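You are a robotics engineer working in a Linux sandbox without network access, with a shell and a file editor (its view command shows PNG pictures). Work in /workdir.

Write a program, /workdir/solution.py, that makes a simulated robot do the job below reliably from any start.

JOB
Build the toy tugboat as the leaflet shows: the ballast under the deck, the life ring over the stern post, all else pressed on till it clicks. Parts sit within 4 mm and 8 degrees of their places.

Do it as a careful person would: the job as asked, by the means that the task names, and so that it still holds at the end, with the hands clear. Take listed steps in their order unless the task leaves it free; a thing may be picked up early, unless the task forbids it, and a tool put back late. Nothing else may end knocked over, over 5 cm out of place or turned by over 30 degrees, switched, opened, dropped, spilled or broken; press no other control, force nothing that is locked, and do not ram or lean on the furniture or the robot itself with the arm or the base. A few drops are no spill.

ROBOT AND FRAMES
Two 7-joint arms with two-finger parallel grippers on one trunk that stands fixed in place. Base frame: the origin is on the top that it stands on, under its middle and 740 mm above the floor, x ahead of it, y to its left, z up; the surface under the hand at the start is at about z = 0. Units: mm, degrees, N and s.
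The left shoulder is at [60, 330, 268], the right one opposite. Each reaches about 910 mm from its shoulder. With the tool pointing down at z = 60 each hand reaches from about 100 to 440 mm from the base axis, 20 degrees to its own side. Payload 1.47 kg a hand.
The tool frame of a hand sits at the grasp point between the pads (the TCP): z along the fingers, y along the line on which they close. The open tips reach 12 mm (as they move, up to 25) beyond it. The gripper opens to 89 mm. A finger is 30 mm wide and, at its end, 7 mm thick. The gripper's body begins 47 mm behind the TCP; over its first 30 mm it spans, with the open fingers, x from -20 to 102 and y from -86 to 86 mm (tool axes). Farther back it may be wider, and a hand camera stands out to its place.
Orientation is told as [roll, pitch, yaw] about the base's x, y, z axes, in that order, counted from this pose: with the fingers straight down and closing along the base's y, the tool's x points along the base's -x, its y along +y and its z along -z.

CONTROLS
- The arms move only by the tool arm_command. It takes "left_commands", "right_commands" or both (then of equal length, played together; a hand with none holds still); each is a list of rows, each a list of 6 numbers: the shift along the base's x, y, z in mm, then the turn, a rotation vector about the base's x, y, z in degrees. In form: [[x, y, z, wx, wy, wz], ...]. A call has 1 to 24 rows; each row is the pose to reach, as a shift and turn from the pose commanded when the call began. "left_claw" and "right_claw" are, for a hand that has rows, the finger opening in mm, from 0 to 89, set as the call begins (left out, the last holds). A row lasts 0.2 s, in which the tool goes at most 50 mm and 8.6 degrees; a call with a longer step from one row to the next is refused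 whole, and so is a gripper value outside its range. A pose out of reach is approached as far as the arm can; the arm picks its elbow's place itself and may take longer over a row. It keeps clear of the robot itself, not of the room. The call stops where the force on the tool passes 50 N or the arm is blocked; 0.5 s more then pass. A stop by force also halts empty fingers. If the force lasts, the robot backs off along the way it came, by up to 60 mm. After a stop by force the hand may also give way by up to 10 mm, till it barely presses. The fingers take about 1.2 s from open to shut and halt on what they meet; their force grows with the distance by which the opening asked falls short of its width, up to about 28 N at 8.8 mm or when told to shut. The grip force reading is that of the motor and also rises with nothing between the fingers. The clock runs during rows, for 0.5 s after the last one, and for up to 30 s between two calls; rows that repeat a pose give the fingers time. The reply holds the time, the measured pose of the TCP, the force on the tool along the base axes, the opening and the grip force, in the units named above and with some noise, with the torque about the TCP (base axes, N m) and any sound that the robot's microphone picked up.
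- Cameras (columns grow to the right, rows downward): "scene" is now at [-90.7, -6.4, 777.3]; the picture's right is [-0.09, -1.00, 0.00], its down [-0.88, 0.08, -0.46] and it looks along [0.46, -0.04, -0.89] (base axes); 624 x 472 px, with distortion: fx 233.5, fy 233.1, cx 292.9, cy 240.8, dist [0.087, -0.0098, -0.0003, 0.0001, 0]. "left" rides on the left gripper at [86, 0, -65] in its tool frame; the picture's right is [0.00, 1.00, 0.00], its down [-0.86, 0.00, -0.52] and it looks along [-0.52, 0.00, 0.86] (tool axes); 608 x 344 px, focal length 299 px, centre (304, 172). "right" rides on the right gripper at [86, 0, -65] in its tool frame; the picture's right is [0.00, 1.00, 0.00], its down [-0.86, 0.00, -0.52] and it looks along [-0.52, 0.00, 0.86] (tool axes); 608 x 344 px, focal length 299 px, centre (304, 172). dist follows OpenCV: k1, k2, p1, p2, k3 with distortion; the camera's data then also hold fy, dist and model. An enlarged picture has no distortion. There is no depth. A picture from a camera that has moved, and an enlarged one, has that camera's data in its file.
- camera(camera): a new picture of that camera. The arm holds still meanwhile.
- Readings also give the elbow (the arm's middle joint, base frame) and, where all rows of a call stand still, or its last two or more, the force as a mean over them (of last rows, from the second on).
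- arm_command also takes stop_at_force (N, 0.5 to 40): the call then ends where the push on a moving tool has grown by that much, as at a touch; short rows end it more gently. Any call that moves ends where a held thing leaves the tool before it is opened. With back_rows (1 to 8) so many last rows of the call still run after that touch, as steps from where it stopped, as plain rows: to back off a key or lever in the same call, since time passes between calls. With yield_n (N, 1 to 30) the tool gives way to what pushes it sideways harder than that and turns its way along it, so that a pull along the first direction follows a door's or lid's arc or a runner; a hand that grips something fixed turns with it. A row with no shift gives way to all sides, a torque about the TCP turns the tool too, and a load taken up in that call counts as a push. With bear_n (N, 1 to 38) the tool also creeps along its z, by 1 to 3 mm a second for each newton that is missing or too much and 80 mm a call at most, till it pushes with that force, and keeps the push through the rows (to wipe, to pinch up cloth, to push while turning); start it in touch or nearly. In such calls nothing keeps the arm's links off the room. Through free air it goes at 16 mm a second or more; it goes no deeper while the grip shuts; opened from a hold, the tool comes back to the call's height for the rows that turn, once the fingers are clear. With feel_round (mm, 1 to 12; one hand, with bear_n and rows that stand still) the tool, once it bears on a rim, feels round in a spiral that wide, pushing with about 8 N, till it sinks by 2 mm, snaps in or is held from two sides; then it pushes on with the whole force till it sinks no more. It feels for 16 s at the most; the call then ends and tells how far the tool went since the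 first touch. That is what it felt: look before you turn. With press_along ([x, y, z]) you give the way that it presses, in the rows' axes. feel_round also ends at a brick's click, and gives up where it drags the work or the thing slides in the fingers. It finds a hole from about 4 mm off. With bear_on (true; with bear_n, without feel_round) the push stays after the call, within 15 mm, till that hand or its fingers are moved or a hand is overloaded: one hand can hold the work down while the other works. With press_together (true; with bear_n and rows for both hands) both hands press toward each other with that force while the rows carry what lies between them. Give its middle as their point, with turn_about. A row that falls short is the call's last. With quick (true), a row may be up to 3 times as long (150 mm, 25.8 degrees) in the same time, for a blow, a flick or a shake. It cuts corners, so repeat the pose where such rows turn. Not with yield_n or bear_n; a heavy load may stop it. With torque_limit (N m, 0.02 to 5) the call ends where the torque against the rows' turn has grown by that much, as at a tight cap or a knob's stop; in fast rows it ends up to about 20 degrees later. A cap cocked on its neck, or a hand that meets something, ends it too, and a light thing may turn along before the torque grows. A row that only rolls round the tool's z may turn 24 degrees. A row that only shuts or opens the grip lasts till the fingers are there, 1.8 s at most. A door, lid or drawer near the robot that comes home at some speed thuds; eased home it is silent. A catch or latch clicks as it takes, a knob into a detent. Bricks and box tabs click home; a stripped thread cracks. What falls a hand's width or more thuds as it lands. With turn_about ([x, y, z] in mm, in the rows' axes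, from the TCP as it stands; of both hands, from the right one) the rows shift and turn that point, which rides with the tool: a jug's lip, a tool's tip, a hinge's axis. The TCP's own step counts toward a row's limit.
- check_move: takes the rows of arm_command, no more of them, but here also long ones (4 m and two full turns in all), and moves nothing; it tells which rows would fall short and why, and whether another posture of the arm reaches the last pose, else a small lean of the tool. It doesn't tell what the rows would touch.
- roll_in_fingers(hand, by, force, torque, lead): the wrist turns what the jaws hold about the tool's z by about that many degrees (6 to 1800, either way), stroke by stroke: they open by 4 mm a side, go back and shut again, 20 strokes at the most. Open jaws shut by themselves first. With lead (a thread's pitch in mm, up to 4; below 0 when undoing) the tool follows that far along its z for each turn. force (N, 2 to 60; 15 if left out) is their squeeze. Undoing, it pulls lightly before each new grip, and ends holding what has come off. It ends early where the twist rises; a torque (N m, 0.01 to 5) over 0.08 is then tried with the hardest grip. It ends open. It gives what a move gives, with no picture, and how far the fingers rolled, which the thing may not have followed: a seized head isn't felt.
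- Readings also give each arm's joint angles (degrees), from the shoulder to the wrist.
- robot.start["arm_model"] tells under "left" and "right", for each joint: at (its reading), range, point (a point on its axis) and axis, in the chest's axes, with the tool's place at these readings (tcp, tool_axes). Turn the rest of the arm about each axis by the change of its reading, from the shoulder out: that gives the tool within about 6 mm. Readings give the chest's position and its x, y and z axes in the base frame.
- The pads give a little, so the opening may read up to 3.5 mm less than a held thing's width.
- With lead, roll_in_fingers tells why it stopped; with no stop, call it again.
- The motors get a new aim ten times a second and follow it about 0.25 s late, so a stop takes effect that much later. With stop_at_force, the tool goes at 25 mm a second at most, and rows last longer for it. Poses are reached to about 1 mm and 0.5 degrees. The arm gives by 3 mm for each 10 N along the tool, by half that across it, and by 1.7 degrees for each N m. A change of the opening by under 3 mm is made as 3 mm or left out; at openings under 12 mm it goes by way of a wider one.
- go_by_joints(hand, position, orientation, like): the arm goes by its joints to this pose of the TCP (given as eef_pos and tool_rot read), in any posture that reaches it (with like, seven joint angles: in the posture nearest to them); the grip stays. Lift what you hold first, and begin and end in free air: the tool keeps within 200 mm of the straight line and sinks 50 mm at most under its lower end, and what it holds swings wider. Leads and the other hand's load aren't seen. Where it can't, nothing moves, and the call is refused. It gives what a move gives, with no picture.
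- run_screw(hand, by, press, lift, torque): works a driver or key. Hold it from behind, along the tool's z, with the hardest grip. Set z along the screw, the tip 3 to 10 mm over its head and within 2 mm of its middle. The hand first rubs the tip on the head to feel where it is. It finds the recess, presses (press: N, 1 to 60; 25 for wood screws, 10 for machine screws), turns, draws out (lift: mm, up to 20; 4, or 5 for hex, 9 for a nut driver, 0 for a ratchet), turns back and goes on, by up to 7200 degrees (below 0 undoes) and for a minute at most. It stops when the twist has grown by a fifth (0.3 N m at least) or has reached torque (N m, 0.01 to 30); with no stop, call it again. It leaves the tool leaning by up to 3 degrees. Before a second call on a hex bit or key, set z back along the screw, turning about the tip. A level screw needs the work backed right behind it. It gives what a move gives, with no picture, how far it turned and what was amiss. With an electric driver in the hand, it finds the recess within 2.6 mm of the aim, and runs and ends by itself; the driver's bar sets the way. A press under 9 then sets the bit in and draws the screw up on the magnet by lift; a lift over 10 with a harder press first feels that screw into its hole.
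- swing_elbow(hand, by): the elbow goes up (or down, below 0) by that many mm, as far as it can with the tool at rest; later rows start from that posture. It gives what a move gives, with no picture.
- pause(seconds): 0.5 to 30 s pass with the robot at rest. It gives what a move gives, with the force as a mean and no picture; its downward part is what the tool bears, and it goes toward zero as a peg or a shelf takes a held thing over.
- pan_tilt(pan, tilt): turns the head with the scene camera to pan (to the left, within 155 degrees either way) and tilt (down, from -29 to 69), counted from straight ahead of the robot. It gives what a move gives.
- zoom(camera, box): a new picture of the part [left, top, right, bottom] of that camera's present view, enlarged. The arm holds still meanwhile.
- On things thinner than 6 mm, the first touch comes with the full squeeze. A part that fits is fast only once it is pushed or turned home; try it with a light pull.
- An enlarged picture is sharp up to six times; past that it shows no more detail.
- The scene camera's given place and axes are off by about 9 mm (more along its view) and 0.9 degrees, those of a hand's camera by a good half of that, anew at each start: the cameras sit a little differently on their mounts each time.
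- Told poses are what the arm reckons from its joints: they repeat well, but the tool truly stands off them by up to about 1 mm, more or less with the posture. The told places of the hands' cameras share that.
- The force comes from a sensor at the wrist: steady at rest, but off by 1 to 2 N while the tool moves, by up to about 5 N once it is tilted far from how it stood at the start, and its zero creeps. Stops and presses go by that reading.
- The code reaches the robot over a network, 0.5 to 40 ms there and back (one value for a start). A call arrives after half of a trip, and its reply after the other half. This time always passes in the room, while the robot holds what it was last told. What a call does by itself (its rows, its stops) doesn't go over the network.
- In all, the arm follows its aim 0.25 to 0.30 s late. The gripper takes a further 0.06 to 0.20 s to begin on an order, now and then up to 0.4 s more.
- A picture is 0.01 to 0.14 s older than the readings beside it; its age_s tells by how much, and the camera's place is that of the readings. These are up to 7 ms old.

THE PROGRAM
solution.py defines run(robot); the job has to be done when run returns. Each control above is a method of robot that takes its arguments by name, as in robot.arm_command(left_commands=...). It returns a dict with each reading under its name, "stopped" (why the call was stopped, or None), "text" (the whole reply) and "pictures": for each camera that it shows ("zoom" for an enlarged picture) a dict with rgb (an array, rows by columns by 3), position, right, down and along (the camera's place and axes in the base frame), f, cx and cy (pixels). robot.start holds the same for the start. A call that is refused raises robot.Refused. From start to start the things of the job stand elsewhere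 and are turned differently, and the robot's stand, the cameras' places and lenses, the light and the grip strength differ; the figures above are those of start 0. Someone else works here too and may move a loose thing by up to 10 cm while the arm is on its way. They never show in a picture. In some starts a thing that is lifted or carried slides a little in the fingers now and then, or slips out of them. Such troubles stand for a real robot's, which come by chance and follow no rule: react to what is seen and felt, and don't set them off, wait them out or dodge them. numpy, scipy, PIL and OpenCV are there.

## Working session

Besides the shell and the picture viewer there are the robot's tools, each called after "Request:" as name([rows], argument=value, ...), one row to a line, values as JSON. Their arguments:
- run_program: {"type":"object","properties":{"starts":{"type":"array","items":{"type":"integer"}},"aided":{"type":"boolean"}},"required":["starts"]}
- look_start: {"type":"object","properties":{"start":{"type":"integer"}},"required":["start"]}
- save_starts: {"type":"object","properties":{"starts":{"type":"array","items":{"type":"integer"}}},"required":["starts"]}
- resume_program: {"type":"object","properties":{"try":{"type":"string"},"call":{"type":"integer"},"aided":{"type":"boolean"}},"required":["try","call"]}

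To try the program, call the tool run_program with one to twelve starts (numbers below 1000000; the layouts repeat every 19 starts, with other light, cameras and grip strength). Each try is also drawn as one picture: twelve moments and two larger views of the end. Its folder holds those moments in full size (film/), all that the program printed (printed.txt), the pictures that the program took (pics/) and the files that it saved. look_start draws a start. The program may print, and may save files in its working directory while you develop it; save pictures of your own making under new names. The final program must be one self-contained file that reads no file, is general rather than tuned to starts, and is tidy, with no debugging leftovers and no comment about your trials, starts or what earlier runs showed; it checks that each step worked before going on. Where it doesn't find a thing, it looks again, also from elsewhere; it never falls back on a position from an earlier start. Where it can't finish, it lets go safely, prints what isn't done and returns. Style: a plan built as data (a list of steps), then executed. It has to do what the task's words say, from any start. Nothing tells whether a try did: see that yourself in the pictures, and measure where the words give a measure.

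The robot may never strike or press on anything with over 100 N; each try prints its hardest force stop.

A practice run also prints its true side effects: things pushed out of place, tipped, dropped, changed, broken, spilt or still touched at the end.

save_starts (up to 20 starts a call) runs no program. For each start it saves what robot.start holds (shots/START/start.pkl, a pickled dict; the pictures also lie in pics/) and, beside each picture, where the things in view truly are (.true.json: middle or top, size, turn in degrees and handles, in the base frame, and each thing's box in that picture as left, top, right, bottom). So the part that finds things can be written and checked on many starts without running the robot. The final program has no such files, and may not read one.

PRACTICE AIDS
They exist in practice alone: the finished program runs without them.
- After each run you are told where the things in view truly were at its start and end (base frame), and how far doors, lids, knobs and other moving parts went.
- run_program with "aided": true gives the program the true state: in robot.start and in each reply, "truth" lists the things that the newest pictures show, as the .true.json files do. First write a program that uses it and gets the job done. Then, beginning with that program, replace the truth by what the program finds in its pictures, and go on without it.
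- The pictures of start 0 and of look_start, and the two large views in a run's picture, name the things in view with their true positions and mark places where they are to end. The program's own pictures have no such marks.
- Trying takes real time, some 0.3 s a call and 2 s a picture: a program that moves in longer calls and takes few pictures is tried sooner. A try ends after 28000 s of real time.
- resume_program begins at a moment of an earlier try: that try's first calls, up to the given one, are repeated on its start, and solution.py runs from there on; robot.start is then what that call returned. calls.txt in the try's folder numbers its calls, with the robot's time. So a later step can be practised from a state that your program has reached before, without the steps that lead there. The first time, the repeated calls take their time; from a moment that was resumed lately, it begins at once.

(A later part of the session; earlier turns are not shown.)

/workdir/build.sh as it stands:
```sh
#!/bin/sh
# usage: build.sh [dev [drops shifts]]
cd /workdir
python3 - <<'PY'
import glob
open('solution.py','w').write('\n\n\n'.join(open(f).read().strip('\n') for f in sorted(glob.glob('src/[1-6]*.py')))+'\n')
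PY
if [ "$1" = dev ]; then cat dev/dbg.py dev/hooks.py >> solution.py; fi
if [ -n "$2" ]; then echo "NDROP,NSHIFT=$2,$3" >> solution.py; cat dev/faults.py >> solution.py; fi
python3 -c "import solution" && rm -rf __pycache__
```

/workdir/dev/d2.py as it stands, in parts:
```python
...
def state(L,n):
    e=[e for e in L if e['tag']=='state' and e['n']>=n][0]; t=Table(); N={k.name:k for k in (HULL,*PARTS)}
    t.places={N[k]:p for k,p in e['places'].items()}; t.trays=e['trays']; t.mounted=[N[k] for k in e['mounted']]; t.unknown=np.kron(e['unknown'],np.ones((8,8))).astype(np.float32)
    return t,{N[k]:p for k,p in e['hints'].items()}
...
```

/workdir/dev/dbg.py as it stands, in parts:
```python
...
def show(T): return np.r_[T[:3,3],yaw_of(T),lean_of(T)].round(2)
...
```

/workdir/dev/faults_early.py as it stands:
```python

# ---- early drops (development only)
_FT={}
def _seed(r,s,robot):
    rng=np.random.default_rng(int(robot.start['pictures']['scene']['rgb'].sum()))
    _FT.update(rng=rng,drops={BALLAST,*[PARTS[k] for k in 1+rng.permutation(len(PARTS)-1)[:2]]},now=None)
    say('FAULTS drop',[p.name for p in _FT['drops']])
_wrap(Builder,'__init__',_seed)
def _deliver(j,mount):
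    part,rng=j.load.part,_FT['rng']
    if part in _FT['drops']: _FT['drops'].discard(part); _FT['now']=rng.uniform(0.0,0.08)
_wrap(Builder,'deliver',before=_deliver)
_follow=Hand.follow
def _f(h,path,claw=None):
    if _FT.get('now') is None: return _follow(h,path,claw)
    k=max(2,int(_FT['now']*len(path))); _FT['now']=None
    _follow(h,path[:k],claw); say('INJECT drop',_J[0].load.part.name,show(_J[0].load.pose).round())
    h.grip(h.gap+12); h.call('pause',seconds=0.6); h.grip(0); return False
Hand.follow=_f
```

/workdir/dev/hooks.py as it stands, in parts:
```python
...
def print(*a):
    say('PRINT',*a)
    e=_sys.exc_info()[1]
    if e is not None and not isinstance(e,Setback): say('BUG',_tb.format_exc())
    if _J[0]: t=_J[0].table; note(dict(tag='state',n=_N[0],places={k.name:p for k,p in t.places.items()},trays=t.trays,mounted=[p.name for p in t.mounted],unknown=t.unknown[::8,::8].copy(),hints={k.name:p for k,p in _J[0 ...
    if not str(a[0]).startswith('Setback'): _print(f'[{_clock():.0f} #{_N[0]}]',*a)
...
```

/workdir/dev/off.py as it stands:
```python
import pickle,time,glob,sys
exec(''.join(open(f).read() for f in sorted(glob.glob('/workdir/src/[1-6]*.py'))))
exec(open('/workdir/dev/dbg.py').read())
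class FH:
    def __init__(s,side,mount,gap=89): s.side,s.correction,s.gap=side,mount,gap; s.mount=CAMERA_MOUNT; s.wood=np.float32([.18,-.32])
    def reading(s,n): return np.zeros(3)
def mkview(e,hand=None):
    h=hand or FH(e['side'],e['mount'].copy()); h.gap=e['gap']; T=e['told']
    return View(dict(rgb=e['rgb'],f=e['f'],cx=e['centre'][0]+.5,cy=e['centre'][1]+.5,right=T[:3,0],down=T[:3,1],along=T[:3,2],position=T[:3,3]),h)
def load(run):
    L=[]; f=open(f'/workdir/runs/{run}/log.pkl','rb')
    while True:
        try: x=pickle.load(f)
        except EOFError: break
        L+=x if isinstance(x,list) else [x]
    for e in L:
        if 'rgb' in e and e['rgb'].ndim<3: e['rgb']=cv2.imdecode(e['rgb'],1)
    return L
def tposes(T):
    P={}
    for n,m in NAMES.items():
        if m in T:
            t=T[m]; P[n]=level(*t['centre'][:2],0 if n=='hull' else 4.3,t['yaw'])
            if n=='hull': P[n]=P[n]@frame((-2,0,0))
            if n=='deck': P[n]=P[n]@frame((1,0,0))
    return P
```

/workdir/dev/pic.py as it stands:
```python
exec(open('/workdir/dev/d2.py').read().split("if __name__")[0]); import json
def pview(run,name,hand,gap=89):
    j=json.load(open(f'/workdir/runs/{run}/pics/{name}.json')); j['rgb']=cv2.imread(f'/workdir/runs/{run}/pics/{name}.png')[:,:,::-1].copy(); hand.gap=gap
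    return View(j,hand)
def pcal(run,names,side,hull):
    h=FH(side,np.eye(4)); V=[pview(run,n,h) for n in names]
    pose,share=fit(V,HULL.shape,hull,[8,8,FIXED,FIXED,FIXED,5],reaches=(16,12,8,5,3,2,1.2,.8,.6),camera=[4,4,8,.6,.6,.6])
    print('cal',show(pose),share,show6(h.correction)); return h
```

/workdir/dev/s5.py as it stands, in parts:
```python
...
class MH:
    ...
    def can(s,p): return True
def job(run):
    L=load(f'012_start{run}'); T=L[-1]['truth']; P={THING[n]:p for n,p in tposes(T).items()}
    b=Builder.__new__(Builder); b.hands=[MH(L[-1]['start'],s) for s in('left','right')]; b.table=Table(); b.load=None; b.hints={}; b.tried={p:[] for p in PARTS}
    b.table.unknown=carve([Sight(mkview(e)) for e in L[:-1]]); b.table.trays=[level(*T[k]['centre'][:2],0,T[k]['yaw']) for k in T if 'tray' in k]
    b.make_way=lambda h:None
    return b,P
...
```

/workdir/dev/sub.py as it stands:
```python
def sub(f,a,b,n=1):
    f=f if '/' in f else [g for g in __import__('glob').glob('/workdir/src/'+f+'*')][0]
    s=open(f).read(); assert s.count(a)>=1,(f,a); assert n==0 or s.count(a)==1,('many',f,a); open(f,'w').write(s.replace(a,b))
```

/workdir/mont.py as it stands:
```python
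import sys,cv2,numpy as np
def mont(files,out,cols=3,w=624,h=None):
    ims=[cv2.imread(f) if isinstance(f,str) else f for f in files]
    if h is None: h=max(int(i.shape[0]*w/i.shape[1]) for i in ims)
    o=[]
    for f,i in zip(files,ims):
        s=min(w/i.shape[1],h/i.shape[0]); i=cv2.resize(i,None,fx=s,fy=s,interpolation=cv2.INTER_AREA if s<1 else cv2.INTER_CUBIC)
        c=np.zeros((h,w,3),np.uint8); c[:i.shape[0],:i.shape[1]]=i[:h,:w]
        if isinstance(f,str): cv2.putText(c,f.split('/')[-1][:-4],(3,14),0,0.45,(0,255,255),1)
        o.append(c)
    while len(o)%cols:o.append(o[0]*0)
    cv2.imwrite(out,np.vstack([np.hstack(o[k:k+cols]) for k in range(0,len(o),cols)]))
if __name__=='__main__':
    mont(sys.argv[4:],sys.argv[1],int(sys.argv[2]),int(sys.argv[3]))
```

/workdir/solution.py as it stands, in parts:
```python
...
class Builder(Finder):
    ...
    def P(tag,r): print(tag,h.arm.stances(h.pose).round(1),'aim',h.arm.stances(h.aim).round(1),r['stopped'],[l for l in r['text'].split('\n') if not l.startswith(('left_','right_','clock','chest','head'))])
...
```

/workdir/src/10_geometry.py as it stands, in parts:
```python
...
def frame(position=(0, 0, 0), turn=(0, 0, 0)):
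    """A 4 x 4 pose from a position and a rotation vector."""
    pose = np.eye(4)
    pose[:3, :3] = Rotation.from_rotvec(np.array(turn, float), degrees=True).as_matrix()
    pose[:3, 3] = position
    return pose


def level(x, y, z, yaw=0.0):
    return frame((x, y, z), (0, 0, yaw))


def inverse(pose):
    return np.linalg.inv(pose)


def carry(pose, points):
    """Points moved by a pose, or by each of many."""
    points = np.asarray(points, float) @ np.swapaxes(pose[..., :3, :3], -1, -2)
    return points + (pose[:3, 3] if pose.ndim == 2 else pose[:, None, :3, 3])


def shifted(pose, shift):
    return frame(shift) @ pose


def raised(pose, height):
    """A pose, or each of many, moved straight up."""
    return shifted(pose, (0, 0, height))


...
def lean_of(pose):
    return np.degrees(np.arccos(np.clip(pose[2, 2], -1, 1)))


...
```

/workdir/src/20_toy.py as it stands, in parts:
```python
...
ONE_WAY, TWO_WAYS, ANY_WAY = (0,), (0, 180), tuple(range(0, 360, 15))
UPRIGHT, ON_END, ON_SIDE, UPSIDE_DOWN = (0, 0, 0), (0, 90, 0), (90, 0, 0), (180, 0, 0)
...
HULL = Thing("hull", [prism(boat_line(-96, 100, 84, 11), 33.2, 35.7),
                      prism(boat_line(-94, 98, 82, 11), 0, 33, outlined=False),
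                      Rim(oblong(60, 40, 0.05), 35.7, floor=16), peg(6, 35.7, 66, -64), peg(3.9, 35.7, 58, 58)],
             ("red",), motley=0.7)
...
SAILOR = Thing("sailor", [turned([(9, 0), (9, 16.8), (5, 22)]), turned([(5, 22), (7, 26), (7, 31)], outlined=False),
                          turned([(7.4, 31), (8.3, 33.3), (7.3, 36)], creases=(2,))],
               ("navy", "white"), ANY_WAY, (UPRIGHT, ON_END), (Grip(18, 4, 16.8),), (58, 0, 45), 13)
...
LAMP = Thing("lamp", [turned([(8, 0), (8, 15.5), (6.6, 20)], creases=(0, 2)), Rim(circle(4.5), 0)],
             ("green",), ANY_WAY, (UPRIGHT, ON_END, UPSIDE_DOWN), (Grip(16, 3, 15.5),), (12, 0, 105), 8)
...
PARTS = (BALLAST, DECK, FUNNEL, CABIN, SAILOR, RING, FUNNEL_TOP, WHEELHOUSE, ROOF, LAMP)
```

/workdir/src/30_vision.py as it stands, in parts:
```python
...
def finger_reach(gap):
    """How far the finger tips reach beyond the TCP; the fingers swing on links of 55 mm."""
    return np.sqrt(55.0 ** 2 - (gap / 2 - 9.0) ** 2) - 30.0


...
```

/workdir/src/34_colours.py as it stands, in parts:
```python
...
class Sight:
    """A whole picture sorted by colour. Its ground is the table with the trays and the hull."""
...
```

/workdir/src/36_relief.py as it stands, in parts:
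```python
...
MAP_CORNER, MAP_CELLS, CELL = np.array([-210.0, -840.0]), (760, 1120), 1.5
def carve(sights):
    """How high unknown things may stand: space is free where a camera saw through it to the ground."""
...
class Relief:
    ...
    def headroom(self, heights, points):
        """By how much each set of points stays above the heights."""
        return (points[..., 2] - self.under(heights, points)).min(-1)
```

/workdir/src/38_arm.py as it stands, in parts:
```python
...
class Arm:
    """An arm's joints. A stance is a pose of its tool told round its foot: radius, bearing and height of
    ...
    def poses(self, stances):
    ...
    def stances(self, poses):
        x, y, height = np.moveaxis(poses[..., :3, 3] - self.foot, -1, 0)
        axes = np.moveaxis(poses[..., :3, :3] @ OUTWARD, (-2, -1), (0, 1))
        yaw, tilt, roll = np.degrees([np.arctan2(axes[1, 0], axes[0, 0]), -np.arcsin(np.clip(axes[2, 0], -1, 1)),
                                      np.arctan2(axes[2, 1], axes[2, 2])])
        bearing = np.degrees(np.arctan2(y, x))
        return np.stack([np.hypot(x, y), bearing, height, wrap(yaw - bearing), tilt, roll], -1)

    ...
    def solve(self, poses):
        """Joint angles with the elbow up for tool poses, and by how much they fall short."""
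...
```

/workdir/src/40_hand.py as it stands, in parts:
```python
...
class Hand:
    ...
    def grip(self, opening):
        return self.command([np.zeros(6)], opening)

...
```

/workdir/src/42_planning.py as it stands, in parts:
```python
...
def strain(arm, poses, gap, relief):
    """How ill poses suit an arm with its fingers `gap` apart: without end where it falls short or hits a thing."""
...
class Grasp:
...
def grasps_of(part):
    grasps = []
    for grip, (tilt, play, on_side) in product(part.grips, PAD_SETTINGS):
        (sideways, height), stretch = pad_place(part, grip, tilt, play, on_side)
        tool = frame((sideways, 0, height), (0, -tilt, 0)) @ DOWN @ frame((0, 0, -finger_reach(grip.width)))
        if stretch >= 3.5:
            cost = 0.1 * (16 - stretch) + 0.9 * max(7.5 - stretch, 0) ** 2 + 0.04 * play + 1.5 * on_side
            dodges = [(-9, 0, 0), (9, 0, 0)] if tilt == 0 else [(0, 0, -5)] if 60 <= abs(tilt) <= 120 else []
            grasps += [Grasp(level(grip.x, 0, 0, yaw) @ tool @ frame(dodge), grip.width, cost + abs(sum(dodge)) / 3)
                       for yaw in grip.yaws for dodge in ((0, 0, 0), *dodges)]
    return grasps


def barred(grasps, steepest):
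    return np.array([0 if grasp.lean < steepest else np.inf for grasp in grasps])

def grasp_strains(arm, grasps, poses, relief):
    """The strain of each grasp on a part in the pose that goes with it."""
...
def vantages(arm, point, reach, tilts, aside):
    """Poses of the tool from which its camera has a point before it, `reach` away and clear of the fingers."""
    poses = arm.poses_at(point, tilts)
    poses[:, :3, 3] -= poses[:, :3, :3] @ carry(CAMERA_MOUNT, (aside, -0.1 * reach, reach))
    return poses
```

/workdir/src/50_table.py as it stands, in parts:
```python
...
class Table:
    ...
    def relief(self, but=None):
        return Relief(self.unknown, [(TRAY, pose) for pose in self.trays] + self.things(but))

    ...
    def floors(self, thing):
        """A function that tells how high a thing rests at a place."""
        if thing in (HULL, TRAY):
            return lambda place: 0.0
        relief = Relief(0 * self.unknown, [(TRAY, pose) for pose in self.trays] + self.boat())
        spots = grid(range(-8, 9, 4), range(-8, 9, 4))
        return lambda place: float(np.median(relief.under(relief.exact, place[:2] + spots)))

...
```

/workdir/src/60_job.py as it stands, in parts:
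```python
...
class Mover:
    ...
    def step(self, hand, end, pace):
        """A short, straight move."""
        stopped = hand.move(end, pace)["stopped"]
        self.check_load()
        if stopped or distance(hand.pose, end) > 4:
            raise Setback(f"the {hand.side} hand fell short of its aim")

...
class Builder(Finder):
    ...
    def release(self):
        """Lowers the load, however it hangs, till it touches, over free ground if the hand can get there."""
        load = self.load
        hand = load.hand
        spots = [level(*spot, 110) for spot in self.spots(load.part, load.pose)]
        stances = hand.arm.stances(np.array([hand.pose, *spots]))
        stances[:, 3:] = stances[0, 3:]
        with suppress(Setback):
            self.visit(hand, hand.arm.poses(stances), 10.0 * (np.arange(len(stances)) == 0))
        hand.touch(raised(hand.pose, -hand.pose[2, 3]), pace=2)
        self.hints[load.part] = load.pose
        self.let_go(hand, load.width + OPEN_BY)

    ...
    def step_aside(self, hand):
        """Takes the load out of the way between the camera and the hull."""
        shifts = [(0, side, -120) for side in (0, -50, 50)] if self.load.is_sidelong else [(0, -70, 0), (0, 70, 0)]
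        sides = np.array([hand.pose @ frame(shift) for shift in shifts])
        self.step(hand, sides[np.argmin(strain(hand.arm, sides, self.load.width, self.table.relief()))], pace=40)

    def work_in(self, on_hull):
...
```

```bash
cd /workdir && sed -n 330,358p src/60_job.py; cat > dev/f5.py <<'E'
exec(open('/workdir/dev/pic.py').read())
start=pickle.load(open('/workdir/shots/3/start.pkl','rb'))
L=load('036_start1922'); t,H=state(L,574)
arm=Arm(start,'right'); R=t.relief()
p=arm.poses(np.array([326,57,156,-2,82,2.]))
S=np.array([p@frame(s) for s in [(0,0,0),(0,0,-120),(0,50,-120),(0,-50,-120),(0,70,-50),(0,-70,-50),(0,70,0),(0,-70,0)]])
print(strain(arm,S,16,R)); print(*arm.solve(S),sep='\n')
for part in PARTS:
    G=grasps_of(part); d=[]
    for g in G:
        if 60<=g.lean<=120:
            ax=carry(inverse(g.tool),part.middle*[0,0,1]); d.append(finger_reach(g.width)-ax[2])
    print(part.name,len(G),np.unique(np.round(d)))
L=load('036_start1923'); t,H=state(L,541); S=[Sight(mkview(e)) for e in L if e['tag']=='sight' and e['n']<60][:8]; G=[Sight(mkview(e)) for e in L if e['tag']=='sight' and 486<e['n']<508]
print(len(S),len(G))
for U in (carve(S),np.minimum(carve(S),carve(G[:1])),carve(S+G[:1]),carve(S+G)):
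    t.unknown=U; R=t.relief(); P=vantages(arm,np.array([38,-527,8.]),210,(-15,0),0); c=strain(arm,P,79,R); print(arm.stances(P)[np.isfinite(c)][:,3].round())
    pose=shifted(level(0,0,0,22)@[l for l in LAMP.lyings if 45<lean_of(l)<135][0],(38,-527,0)); print(np.isfinite(grasp_strains(arm,grasps_of(LAMP),pose,R)).sum())
E
python3 dev/f5.py
```

```text
        return self.table.spots(part, place[:3, 3], [hand.arm.foot for hand in self.hands])

    def goal_sets(self, part, place, mount, relief):
        """Where a part may go, the best first: its seat, a free spot on which it stands, its seat with the
        tool at any slant, a spot on which it lies. Gives the goals, how hard it is to go on from each of
        them, and how far the tool may lean on the part."""
        seats, spots, grasps = self.table.seats(part), self.spots(part, place), grasps_of(part)

        def strains_at(poses):
            return np.array([strain_table(hand.arm, grasps, poses, relief) for hand in self.hands])

        def rated(poses, onward):
            goals = [shifted(pose, (*spot, 0)) for spot in spots for pose in poses]
            strains = strains_at(goals)
            prospects = (strains + onward + [grasp.cost for grasp in grasps]).min((0, 2))
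            return goals, prospects - min(prospects.min(), 30), strains

        if mount:
            yield seats, np.zeros(len(seats)), part.steepest
        seating = strains_at(seats).min(1, keepdims=True)
        goals, prospects, strains = rated([level(0, 0, 0, yaw) for yaw in range(0, 360, 30)],
                                          np.minimum(seating, 10) + barred(grasps, part.steepest))
        yield goals, prospects, np.inf
        onward = (strains + prospects[:, None]).min(1, keepdims=True)
        if mount:
            yield seats, np.zeros(len(seats)), np.inf
            onward = np.minimum(onward, seating + 4)
        lying = [max((pose @ level(0, 0, 0, yaw) for yaw in part.same_at), key=lambda p: p[2, :3] @ place[2, :3])
                 for pose in part.lyings[::2] if 45 < lean_of(pose) < 135]
[8.06  inf  inf  inf  inf 6.57  inf 8.06]
[[ 55.18  46.76  -0.22  84.02   2.76 131.19   1.66]
 [ 53.6   71.2    2.45  36.05   2.24 153.65   4.29]
 [ 52.17  72.64  -3.03  33.56  -2.63 154.83  -5.87]
 [ 56.4   83.19   6.71  14.46   9.64 162.69  16.31]
 [ 49.47  57.76  -0.51  62.93  -5.83 141.13  -5.79]
 [ 59.96  58.89   0.7   60.91  11.62 141.49  10.48]
 [ 48.55  47.05   0.21  83.58  -5.64 131.23  -4.46]
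 [ 61.51  47.91  -0.34  82.01  11.09 131.5    8.03]]
[ 0.   29.33 30.41 33.71  0.    0.    0.    0.  ]
ballast 1324 [-4. -3. -2. -1.  1.  2.  3.  4.]
deck 188 [-14. -13. -12. -11.  -9.  -8.  -7.  -6.   7.   8.   9.  10.  11.  12.  13.  14.  15.  16.]
funnel 1488 [-5. -4. -3. -2. -0.  1.  2.  3.]
cabin 248 [-2. -1. -0.  3.  4.  5.]
sailor 1200 [-5. -3. -2. -1. -0.  2.  3.  4.  5.]
life ring 528 [-2.  3.]
funnel top 1104 [-3. -2. -1.  2.  3.  4.]
wheelhouse 248 [-2. -1. -0.  1.  3.  4.  5.  6.]
roof 240 [-3. -2. -1.  2.  3.  4.]
lamp 864 [-4. -2.  1.  3.]
8 5
[]
0
[]
1
[]
1
[-154. -149. -140. -134. -127. -119. -113. -104.  -98.  -89.  -83.  -74.  -68.  -59.  -44.  -29.  -15.    0.   15.   29.   44.   68.   59.   83.   74.   98.   89.  113.  104.  127.  119.  140.  134.
  154.  149.]
10
```

```bash
cd /workdir && cp -r src old/src_v11 && cat > /tmp/e.py <<'E'
exec(open('dev/sub.py').read())
sub('42','''            dodges = [(-9, 0, 0), (9, 0, 0)] if tilt == 0 else [(0, 0, -5)] if 60 <= abs(tilt) <= 120 else []
''','''            shallow = [(0, 0, -5)] if 60 <= abs(tilt) <= 120 and grip.yaws is not ANY_WAY else []
            dodges = [(-9, 0, 0), (9, 0, 0)] if tilt == 0 else shallow
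''')
sub('42','''                       for yaw in grip.yaws for dodge in ((0, 0, 0), *dodges)]
    return grasps
''','''                       for yaw in grip.yaws for dodge in ((0, 0, 0), *dodges)]
    if part.same_at is ANY_WAY and ON_END in part.rests:
        endwise = frame(part.middle, ON_SIDE) @ frame((0, 0, 1 - finger_reach(part.height)))
        grasps += [Grasp(level(0, 0, 0, yaw) @ endwise, part.height, 3.0) for yaw in ANY_WAY]
    return grasps
''')
sub('60','''        shifts = [(0, side, -120) for side in (0, -50, 50)] if self.load.is_sidelong else [(0, -70, 0), (0, 70, 0)]
        sides = np.array([hand.pose @ frame(shift) for shift in shifts])
        self.step(hand, sides[np.argmin(strain(hand.arm, sides, self.load.width, self.table.relief()))], pace=40)
''','''        backs = (120, 50, 0) if self.load.is_sidelong else (0,)
        for back in backs:
            sides = np.array([hand.pose @ frame((0, side, -back)) for side in (-70, 0, 70) if side or back > 100])
            strains = strain(hand.arm, sides, self.load.width, self.table.relief())
            if np.isfinite(strains).any() and hand.can([sides[strains.argmin()]]):
                return self.step(hand, sides[strains.argmin()], pace=40)
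''')
sub('60','''        """Lowers the load, however it hangs, till it touches, over free ground if the hand can get there."""''',
'''        """Lowers the load till it touches: over free ground, with the fingers downward, if the hand can get there."""''')
sub('60','''        stances[:, 3:] = stances[0, 3:]
''','''        stances[:, 3:] = stances[0, 3:] * ([1, 0, 0] if lean_of(hand.pose) < 135 else 1)
''')
E
python3 /tmp/e.py; grep -n "def release" -A14 src/60_job.py; ONLY="lamp,sailor,funnel,funnel top" python3 dev/s5.py drop 19 35 & ONLY="lamp,sailor,funnel,funnel top" python3 dev/s5.py drop 20 21 & ls runs | grep 012; wait
```

```text
482:    def release(self):
483-        """Lowers the load till it touches: over free ground, with the fingers downward, if the hand can get there."""
484-        load = self.load
485-        hand = load.hand
486-        spots = [level(*spot, 110) for spot in self.spots(load.part, load.pose)]
487-        stances = hand.arm.stances(np.array([hand.pose, *spots]))
488-        stances[:, 3:] = stances[0, 3:] * ([1, 0, 0] if lean_of(hand.pose) < 135 else 1)
489-        with suppress(Setback):
490-            self.visit(hand, hand.arm.poses(stances), 10.0 * (np.arange(len(stances)) == 0))
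491-        hand.touch(raised(hand.pose, -hand.pose[2, 3]), pace=2)
492-        self.hints[load.part] = load.pose
493-        self.let_go(hand, load.width + OPEN_BY)
494-
495-    def follow_slip(self, view):
496-        """Measures where the load now sits in the fingers."""
012_start19
012_start20
012_start21
012_start23
012_start24
012_start29
012_start32
012_start33
012_start34
012_start35
012_start36
012_start37
20 funnel [224. 196.] 90 r [212, 551]  l8/82>0 l-0/0 ok 13
20 sailor [449.  89.] 90 r [458, 572]  NONE 7
19 funnel [ 186. -175.] 90 r [520, 200]  l-0/90>90 r8/82>0 r-0/0 ok 28
19 sailor [150. -33.] 90 r [375, 310]  NONE 6
19 funnel top [ 90. -72.] 90 r [404, 259]  l-8/82 ok 8
20 funnel top [227. 134.] 90 r [258, 493]  l0/90>90 l15/75>0 l-0/0 ok 26
19 lamp [ 236. -301.] 90 r [656, 179]  r-8/82 ok 6
20 lamp [295. 212.] 90 r [264, 591]  r8/82 ok 7
35 funnel [284. -33.] 90 r [426, 372]  l30/60>0 r-0/0 ok 10
21 funnel [ 249. -127.] 90 r [495, 277]  l-15/90>90 r-60/30 ok 15
35 sailor [239. 181.] 90 r [233, 541]  r15/90>90 r15/75>0 r-0/0 ok 17
21 sailor [111.  42.] 90 r [292, 376]  r-0/90>90 r15/75>0 l-0/0 ok 19
35 funnel top [154. -82.] 90 r [422, 265]  r0/90>90 l15/75>0 r-0/0 ok 21
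21 funnel top [ 240. -274.] 90 r [630, 189]  l-15/105>90 r15/75>0 r-0/0 ok 23
35 lamp [ 193. -176.] 90 r [524, 203]  r15/90>90 l-8/82 ok 18
21 lamp [ 249. -345.] 90 r [701, 189]  r-8/82 ok 7
```

```bash
cd /workdir && cat > dev/f6.py <<'E'
exec(open('/workdir/dev/s5.py').read().split("if __name__")[0])
run=sys.argv[1]; b,P=job(run); rng=np.random.default_rng(int(run)); t=b.table
for k,part in enumerate(PARTS):
    ly=[p for p in part.lyings if lean_of(p)>1]
    if not ly: continue
    t.places={th:p for th,p in P.items() if th not in PARTS[:k+1]}; t.mounted=list(PARTS[:k]); t.faced=set(); R=t.relief()
    for _ in range(200):
        a=rng.uniform(0,1); xy=a*P[part][:2,3]+(1-a)*P[HULL][:2,3]+rng.normal(0,50,2)
        pose=shifted(level(0,0,0,rng.uniform(0,360))@ly[rng.integers(len(ly))],(*xy,0)); pose=raised(pose,t.floors(part)(pose[:3,3]))
        if pose[2,3]<45 and R.headroom(R.exact,carry(pose,part.points))>-0.3 and min(np.hypot(*(xy-h.arm.foot[:2])) for h in b.hands)>120: break
    if part is SAILOR:
        G=grasps_of(part); print(show(pose),show(P[HULL]),[np.isfinite(grasp_strains(h.arm,G,pose,R)).sum() for h in b.hands])
        im=cv2.cvtColor(np.clip(R.exact*4,0,255).astype(np.uint8),cv2.COLOR_GRAY2BGR)
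        for p in carry(pose,part.points): c=((p[:2]-MAP_CORNER)/CELL).astype(int); im[c[0],c[1]]=(0,0,255)
        c=((xy-MAP_CORNER)/CELL).astype(int); cv2.imwrite(f'/tmp/r{run}.png',cv2.resize(im[c[0]-100:c[0]+100,c[1]-100:c[1]+100],None,fx=3,fy=3,interpolation=0))
E
python3 dev/f6.py 19; python3 dev/f6.py 20; python3 mont.py /tmp/m.png 2 600 /tmp/r19.png /tmp/r20.png
```

```text
[148.68 -15.4    9.   -85.6   90.  ] [208.83 -56.01   0.   -85.     0.  ] [np.int64(0), np.int64(0)]
[432.36  96.3    9.   -24.9   90.  ] [384.14 198.     0.   -94.     0.  ] [np.int64(0), np.int64(0)]
```

View /tmp/m.png

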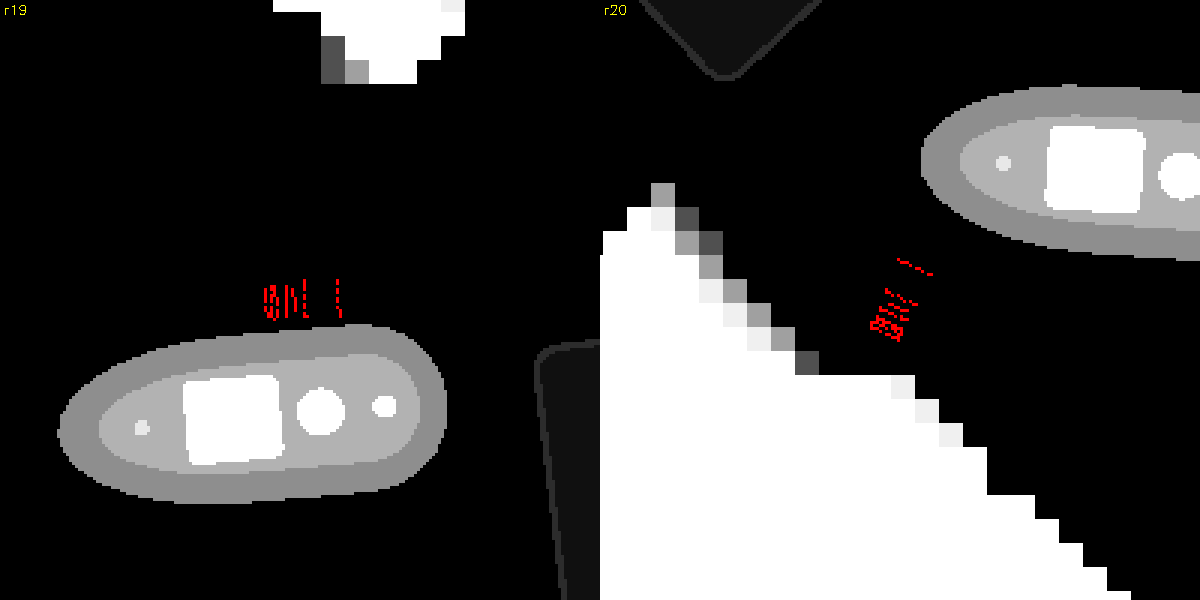

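```bash
cd /workdir && ./build.sh && python3 dev/lint.py; sed 's/drops={BALLAST,.*},now/drops={LAMP,(FUNNEL,SAILOR,FUNNEL_TOP)[rng.integers(3)]},now/' dev/faults_early.py > dev/faults_round.py; grep -n drops= dev/faults_round.py; ./build.sh dev && cat dev/faults_round.py >> solution.py && python3 -c "import solution" && rm -rf __pycache__
```

```text
unused def run
undefined set()
6:    _FT.update(rng=rng,drops={LAMP,(FUNNEL,SAILOR,FUNNEL_TOP)[rng.integers(3)]},now=None)
```

Request:
run_program(starts=[1906,1922,1923,1924,1926,1927], aided=true)

```text
start 1906: the program ran to its end; ended at 705 s after 502 calls; force stops 0; side effects: none; picture: runs/038_start1906/film.png
truly, at the start (base frame, mm): tugboat hull middle [231.0, -72.0, 33.0], turned 122.0 degrees; ballast block middle [206.0, 275.0, 13.0], turned -88.0 degrees; life ring middle [209.0, 198.0, 9.0], turned -88.0 degrees; tugboat deck middle [288.0, 214.0, 15.0], turned -88.0 degrees; tugboat cabin middle [285.0, -293.0, 20.0], turned -96.0 degrees; wheelhouse middle [277.0, -367.0, 19.0], turned -96.0 degrees; wheelhouse roof middle [270.0, -438.0, 13.0], turned -96.0 degrees; roof lamp middle [189.0, -428.0, 15.0], turned -96.0 degrees; tugboat funnel middle [203.0, -285.0, 29.0], turned -96.0 degrees; funnel top middle [196.0, -357.0, 11.0], turned -96.0 degrees; toy sailor middle [211.0, 138.0, 22.0], turned -88.0 degrees; tugboat leaflet middle [503.0, -145.0, 133.0], turned -93.0 degrees; deck tray middle [251.0, 212.0, 6.0], turned -88.0 degrees
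truly, at the end (base frame, mm): tugboat hull middle [225.0, -78.0, 33.0], turned 124.0 degrees; life ring middle [261.0, -132.0, 50.0], turned -68.0 degrees; tugboat deck middle [226.0, -80.0, 47.0], turned 124.0 degrees; tugboat cabin middle [219.0, -70.0, 61.0], turned -56.0 degrees; wheelhouse middle [219.0, -70.0, 86.0], turned 124.0 degrees; wheelhouse roof middle [219.0, -70.0, 104.0], turned 124.0 degrees; roof lamp middle [219.0, -70.0, 117.0], turned -1.0 degrees; tugboat funnel middle [244.0, -106.0, 70.0], turned -84.0 degrees; funnel top middle [244.0, -106.0, 94.0], turned 13.0 degrees; toy sailor middle [193.0, -32.0, 63.0], turned 124.0 degrees; yellow t-shirt middle [309.0, 450.0, 42.0], its own corners (two of the hem, then the upper outer ends) [[309.0, 523.0, 5.0], [323.0, 450.0, 5.0], [215.0, 396.0, 5.0], [394.0, 499.0, 5.0]], the middle of its top edge [300.0, 370.0, 11.0], 19% lying open
[705 #502] The tugboat is built.

start 1922: the program ran to its end; ended at 1051 s after 873 calls; force stops 0; side effects: none; picture: runs/038_start1922/film.png
truly, at the start (base frame, mm): tugboat hull middle [229.0, -81.0, 33.0], turned 96.0 degrees; ballast block middle [211.0, 270.0, 13.0], turned -91.0 degrees; life ring middle [209.0, 193.0, 9.0], turned -91.0 degrees; tugboat deck middle [289.0, 204.0, 15.0], turned -91.0 degrees; tugboat cabin middle [294.0, -306.0, 20.0], turned -93.0 degrees; wheelhouse middle [289.0, -380.0, 19.0], turned -93.0 degrees; wheelhouse roof middle [285.0, -452.0, 13.0], turned -93.0 degrees; roof lamp middle [203.0, -445.0, 15.0], turned -93.0 degrees; tugboat funnel middle [212.0, -301.0, 29.0], turned -93.0 degrees; funnel top middle [207.0, -373.0, 11.0], turned -93.0 degrees; toy sailor middle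 [208.0, 133.0, 22.0], turned -91.0 degrees; tugboat leaflet middle [494.0, -56.0, 133.0], turned -90.0 degrees
truly, at the end (base frame, mm): tugboat hull middle [228.0, -81.0, 33.0], turned 96.0 degrees; life ring middle [235.0, -146.0, 50.0], turned -85.0 degrees; tugboat deck middle [228.0, -84.0, 47.0], turned 96.0 degrees; tugboat cabin middle [227.0, -71.0, 61.0], turned -84.0 degrees; wheelhouse middle [227.0, -71.0, 86.0], turned 96.0 degrees; wheelhouse roof middle [227.0, -71.0, 104.0], turned 96.0 degrees; roof lamp middle [227.0, -71.0, 117.0], turned -176.0 degrees; tugboat funnel middle [231.0, -115.0, 70.0], turned -57.0 degrees; funnel top middle [231.0, -115.0, 94.0], turned -46.0 degrees; toy sailor middle [222.0, -25.0, 63.0], turned 95.0 degrees; yellow t-shirt middle [309.0, 449.0, 42.0], its own corners (two of the hem, then the upper outer ends) [[309.0, 523.0, 5.0], [323.0, 450.0, 5.0], [216.0, 396.0, 5.0], [394.0, 499.0, 5.0]], the middle of its top edge [300.0, 370.0, 11.0], 19% lying open
[1051 #873] The tugboat is built.

start 1923: the program ran to its end; ended at 717 s after 513 calls; force stops 0; side effects: none; picture: runs/038_start1923/film.png
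truly, at the start (base frame, mm): tugboat hull middle [196.0, -100.0, 33.0], turned -83.0 degrees; ballast block middle [194.0, 268.0, 13.0], turned -84.0 degrees; life ring middle [202.0, 192.0, 9.0], turned -84.0 degrees; tugboat deck middle [280.0, 212.0, 15.0], turned -84.0 degrees; tugboat cabin middle [268.0, -277.0, 20.0], turned -84.0 degrees; wheelhouse middle [275.0, -350.0, 19.0], turned -84.0 degrees; wheelhouse roof middle [282.0, -422.0, 13.0], turned -84.0 degrees; roof lamp middle [201.0, -428.0, 15.0], turned -84.0 degrees; tugboat funnel middle [186.0, -285.0, 29.0], turned -84.0 degrees; funnel top middle [193.0, -356.0, 11.0], turned -84.0 degrees; toy sailor middle [208.0, 132.0, 22.0], turned -84.0 degrees; tugboat leaflet middle [484.0, -76.0, 133.0], turned -93.0 degrees; deck tray middle [243.0, 208.0, 6.0], turned -84.0 degrees; cabin tray middle [235.0, -352.0, 6.0], turned -84.0 degrees
truly, at the end (base frame, mm): tugboat hull middle [191.0, -102.0, 33.0], turned -83.0 degrees; life ring middle [183.0, -36.0, 50.0], turned -77.0 degrees; tugboat deck middle [191.0, -99.0, 47.0], turned -83.0 degrees; tugboat cabin middle [193.0, -112.0, 61.0], turned -83.0 degrees; wheelhouse middle [193.0, -112.0, 86.0], turned 97.0 degrees; wheelhouse roof middle [193.0, -112.0, 104.0], turned 97.0 degrees; roof lamp middle [193.0, -112.0, 117.0], turned 0.0 degrees; tugboat funnel middle [187.0, -68.0, 70.0], turned -32.0 degrees; funnel top middle [187.0, -68.0, 94.0], turned 29.0 degrees; toy sailor middle [198.0, -158.0, 63.0], turned -83.0 degrees; yellow t-shirt middle [309.0, 450.0, 42.0], its own corners (two of the hem, then the upper outer ends) [[309.0, 523.0, 5.0], [323.0, 450.0, 5.0], [215.0, 396.0, 5.0], [394.0, 499.0, 5.0]], the middle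 of its top edge [300.0, 370.0, 11.0], 19% lying open
[717 #513] The tugboat is built.

start 1924: the program ran to its end; ended at 692 s after 490 calls; force stops 0; side effects: none; picture: runs/038_start1924/film.png
truly, at the start (base frame, mm): tugboat hull middle [305.0, 139.0, 33.0], turned 116.0 degrees; ballast block middle [601.0, 454.0, 13.0], turned -131.0 degrees; life ring middle [551.0, 396.0, 9.0], turned -131.0 degrees; tugboat deck middle [620.0, 353.0, 15.0], turned -131.0 degrees; tugboat cabin middle [263.0, -6.0, 20.0], turned -135.0 degrees; wheelhouse middle [211.0, -58.0, 19.0], turned -135.0 degrees; wheelhouse roof middle [160.0, -109.0, 13.0], turned -135.0 degrees; roof lamp middle [103.0, -50.0, 15.0], turned -135.0 degrees; tugboat funnel middle [205.0, 52.0, 29.0], turned -135.0 degrees; funnel top middle [154.0, 1.0, 11.0], turned -135.0 degrees; toy sailor middle [511.0, 351.0, 22.0], turned -131.0 degrees; tugboat leaflet middle [608.0, 79.0, 133.0], turned -131.0 degrees; deck tray middle [590.0, 377.0, 6.0], turned -131.0 degrees; cabin tray middle [184.0, -28.0, 6.0], turned -135.0 degrees
truly, at the end (base frame, mm): tugboat hull middle [301.0, 138.0, 33.0], turned 117.0 degrees; life ring middle [330.0, 79.0, 50.0], turned 166.0 degrees; tugboat deck middle [302.0, 135.0, 47.0], turned 117.0 degrees; tugboat cabin middle [297.0, 147.0, 61.0], turned -63.0 degrees; wheelhouse middle [297.0, 147.0, 86.0], turned -63.0 degrees; wheelhouse roof middle [297.0, 147.0, 104.0], turned -63.0 degrees; roof lamp middle [297.0, 147.0, 116.0], turned -125.0 degrees; tugboat funnel middle [316.0, 107.0, 70.0], turned -108.0 degrees; funnel top middle [316.0, 107.0, 94.0], turned -126.0 degrees; toy sailor middle [276.0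, 188.0, 63.0], turned 116.0 degrees
[692 #490] The tugboat is built.

start 1926: the program ran to its end; ended at 865 s after 603 calls; force stops 0; side effects: none; picture: runs/038_start1926/film.png
truly, at the start (base frame, mm): tugboat hull middle [267.0, -94.0, 33.0], turned -173.0 degrees; ballast block middle [259.0, 285.0, 13.0], turned -98.0 degrees; life ring middle [248.0, 209.0, 9.0], turned -98.0 degrees; tugboat deck middle [329.0, 211.0, 15.0], turned -98.0 degrees; tugboat cabin middle [331.0, -267.0, 20.0], turned -89.0 degrees; wheelhouse middle [332.0, -341.0, 19.0], turned -89.0 degrees; wheelhouse roof middle [333.0, -413.0, 13.0], turned -89.0 degrees; tugboat funnel middle [249.0, -268.0, 29.0], turned -89.0 degrees; funnel top middle [250.0, -340.0, 11.0], turned -89.0 degrees; toy sailor middle [240.0, 150.0, 22.0], turned -98.0 degrees; tugboat leaflet middle [532.0, -163.0, 133.0], turned -90.0 degrees; cabin tray middle [292.0, -340.0, 6.0], turned -89.0 degrees; deck tray middle [292.0, 215.0, 6.0], turned -98.0 degrees
truly, at the end (base frame, mm): tugboat hull middle [265.0, -95.0, 33.0], turned -173.0 degrees; life ring middle [330.0, -87.0, 50.0], turned -151.0 degrees; tugboat deck middle [268.0, -94.0, 47.0], turned -173.0 degrees; tugboat cabin middle [255.0, -96.0, 61.0], turned -173.0 degrees; wheelhouse middle [255.0, -96.0, 86.0], turned 7.0 degrees; wheelhouse roof middle [255.0, -96.0, 104.0], turned 7.0 degrees; roof lamp middle [255.0, -96.0, 117.0], turned 171.0 degrees; tugboat funnel middle [299.0, -90.0, 70.0], turned -65.0 degrees; funnel top middle [299.0, -90.0, 94.0], turned -38.0 degrees; toy sailor middle [210.0, -101.0, 63.0], turned -174.0 degrees; yellow t-shirt middle [359.0, 500.0, 42.0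], its own corners (two of the hem, then the upper outer ends) [[359.0, 573.0, 5.0], [373.0, 500.0, 5.0], [265.0, 446.0, 5.0], [444.0, 549.0, 5.0]], the middle of its top edge [350.0, 420.0, 11.0], 19% lying open; small washing basket middle [360.0, 500.0, 43.0], turned -180.0 degrees
[865 #603] The tugboat is built.

start 1927: the program ran to its end; ended at 929 s after 622 calls; force stops 0; side effects: none; picture: runs/038_start1927/film.png
truly, at the start (base frame, mm): tugboat hull middle [258.0, -112.0, 33.0], turned 1.0 degrees; ballast block middle [258.0, 285.0, 13.0], turned -87.0 degrees; life ring middle [262.0, 208.0, 9.0], turned -87.0 degrees; tugboat deck middle [341.0, 225.0, 15.0], turned -87.0 degrees; tugboat cabin middle [339.0, -269.0, 20.0], turned -89.0 degrees; wheelhouse middle [341.0, -343.0, 19.0], turned -89.0 degrees; wheelhouse roof middle [342.0, -415.0, 13.0], turned -89.0 degrees; tugboat funnel middle [257.0, -271.0, 29.0], turned -89.0 degrees; funnel top middle [259.0, -343.0, 11.0], turned -89.0 degrees; toy sailor middle [266.0, 148.0, 22.0], turned -87.0 degrees; tugboat leaflet middle [509.0, -152.0, 133.0], turned -91.0 degrees; cabin tray middle [301.0, -342.0, 6.0], turned -89.0 degrees; deck tray middle [304.0, 222.0, 6.0], turned -87.0 degrees
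truly, at the end (base frame, mm): tugboat hull middle [254.0, -118.0, 33.0], turned -1.0 degrees; life ring middle [188.0, -116.0, 50.0], turned -137.0 degrees; tugboat deck middle [251.0, -118.0, 47.0], turned -1.0 degrees; tugboat cabin middle [264.0, -118.0, 61.0], turned 179.0 degrees; wheelhouse middle [264.0, -118.0, 86.0], turned -1.0 degrees; wheelhouse roof middle [264.0, -118.0, 104.0], turned 180.0 degrees; roof lamp middle [264.0, -118.0, 117.0], turned -46.0 degrees; tugboat funnel middle [220.0, -117.0, 70.0], turned -47.0 degrees; funnel top middle [220.0, -117.0, 94.0], turned -29.0 degrees; toy sailor middle [310.0, -119.0, 63.0], turned -1.0 degrees; yellow t-shirt middle [359.0, 499.0, 42.0], its own corners (two of the hem, then the upper outer ends) [[359.0, 573.0, 5.0], [373.0, 500.0, 5.0], [266.0, 446.0, 5.0], [444.0, 549.0, 5.0]], the middle of its top edge [350.0, 420.0, 11.0], 19% lying open; small washing basket middle [360.0, 500.0, 43.0], turned 180.0 degrees
[929 #622] The tugboat is built.
```

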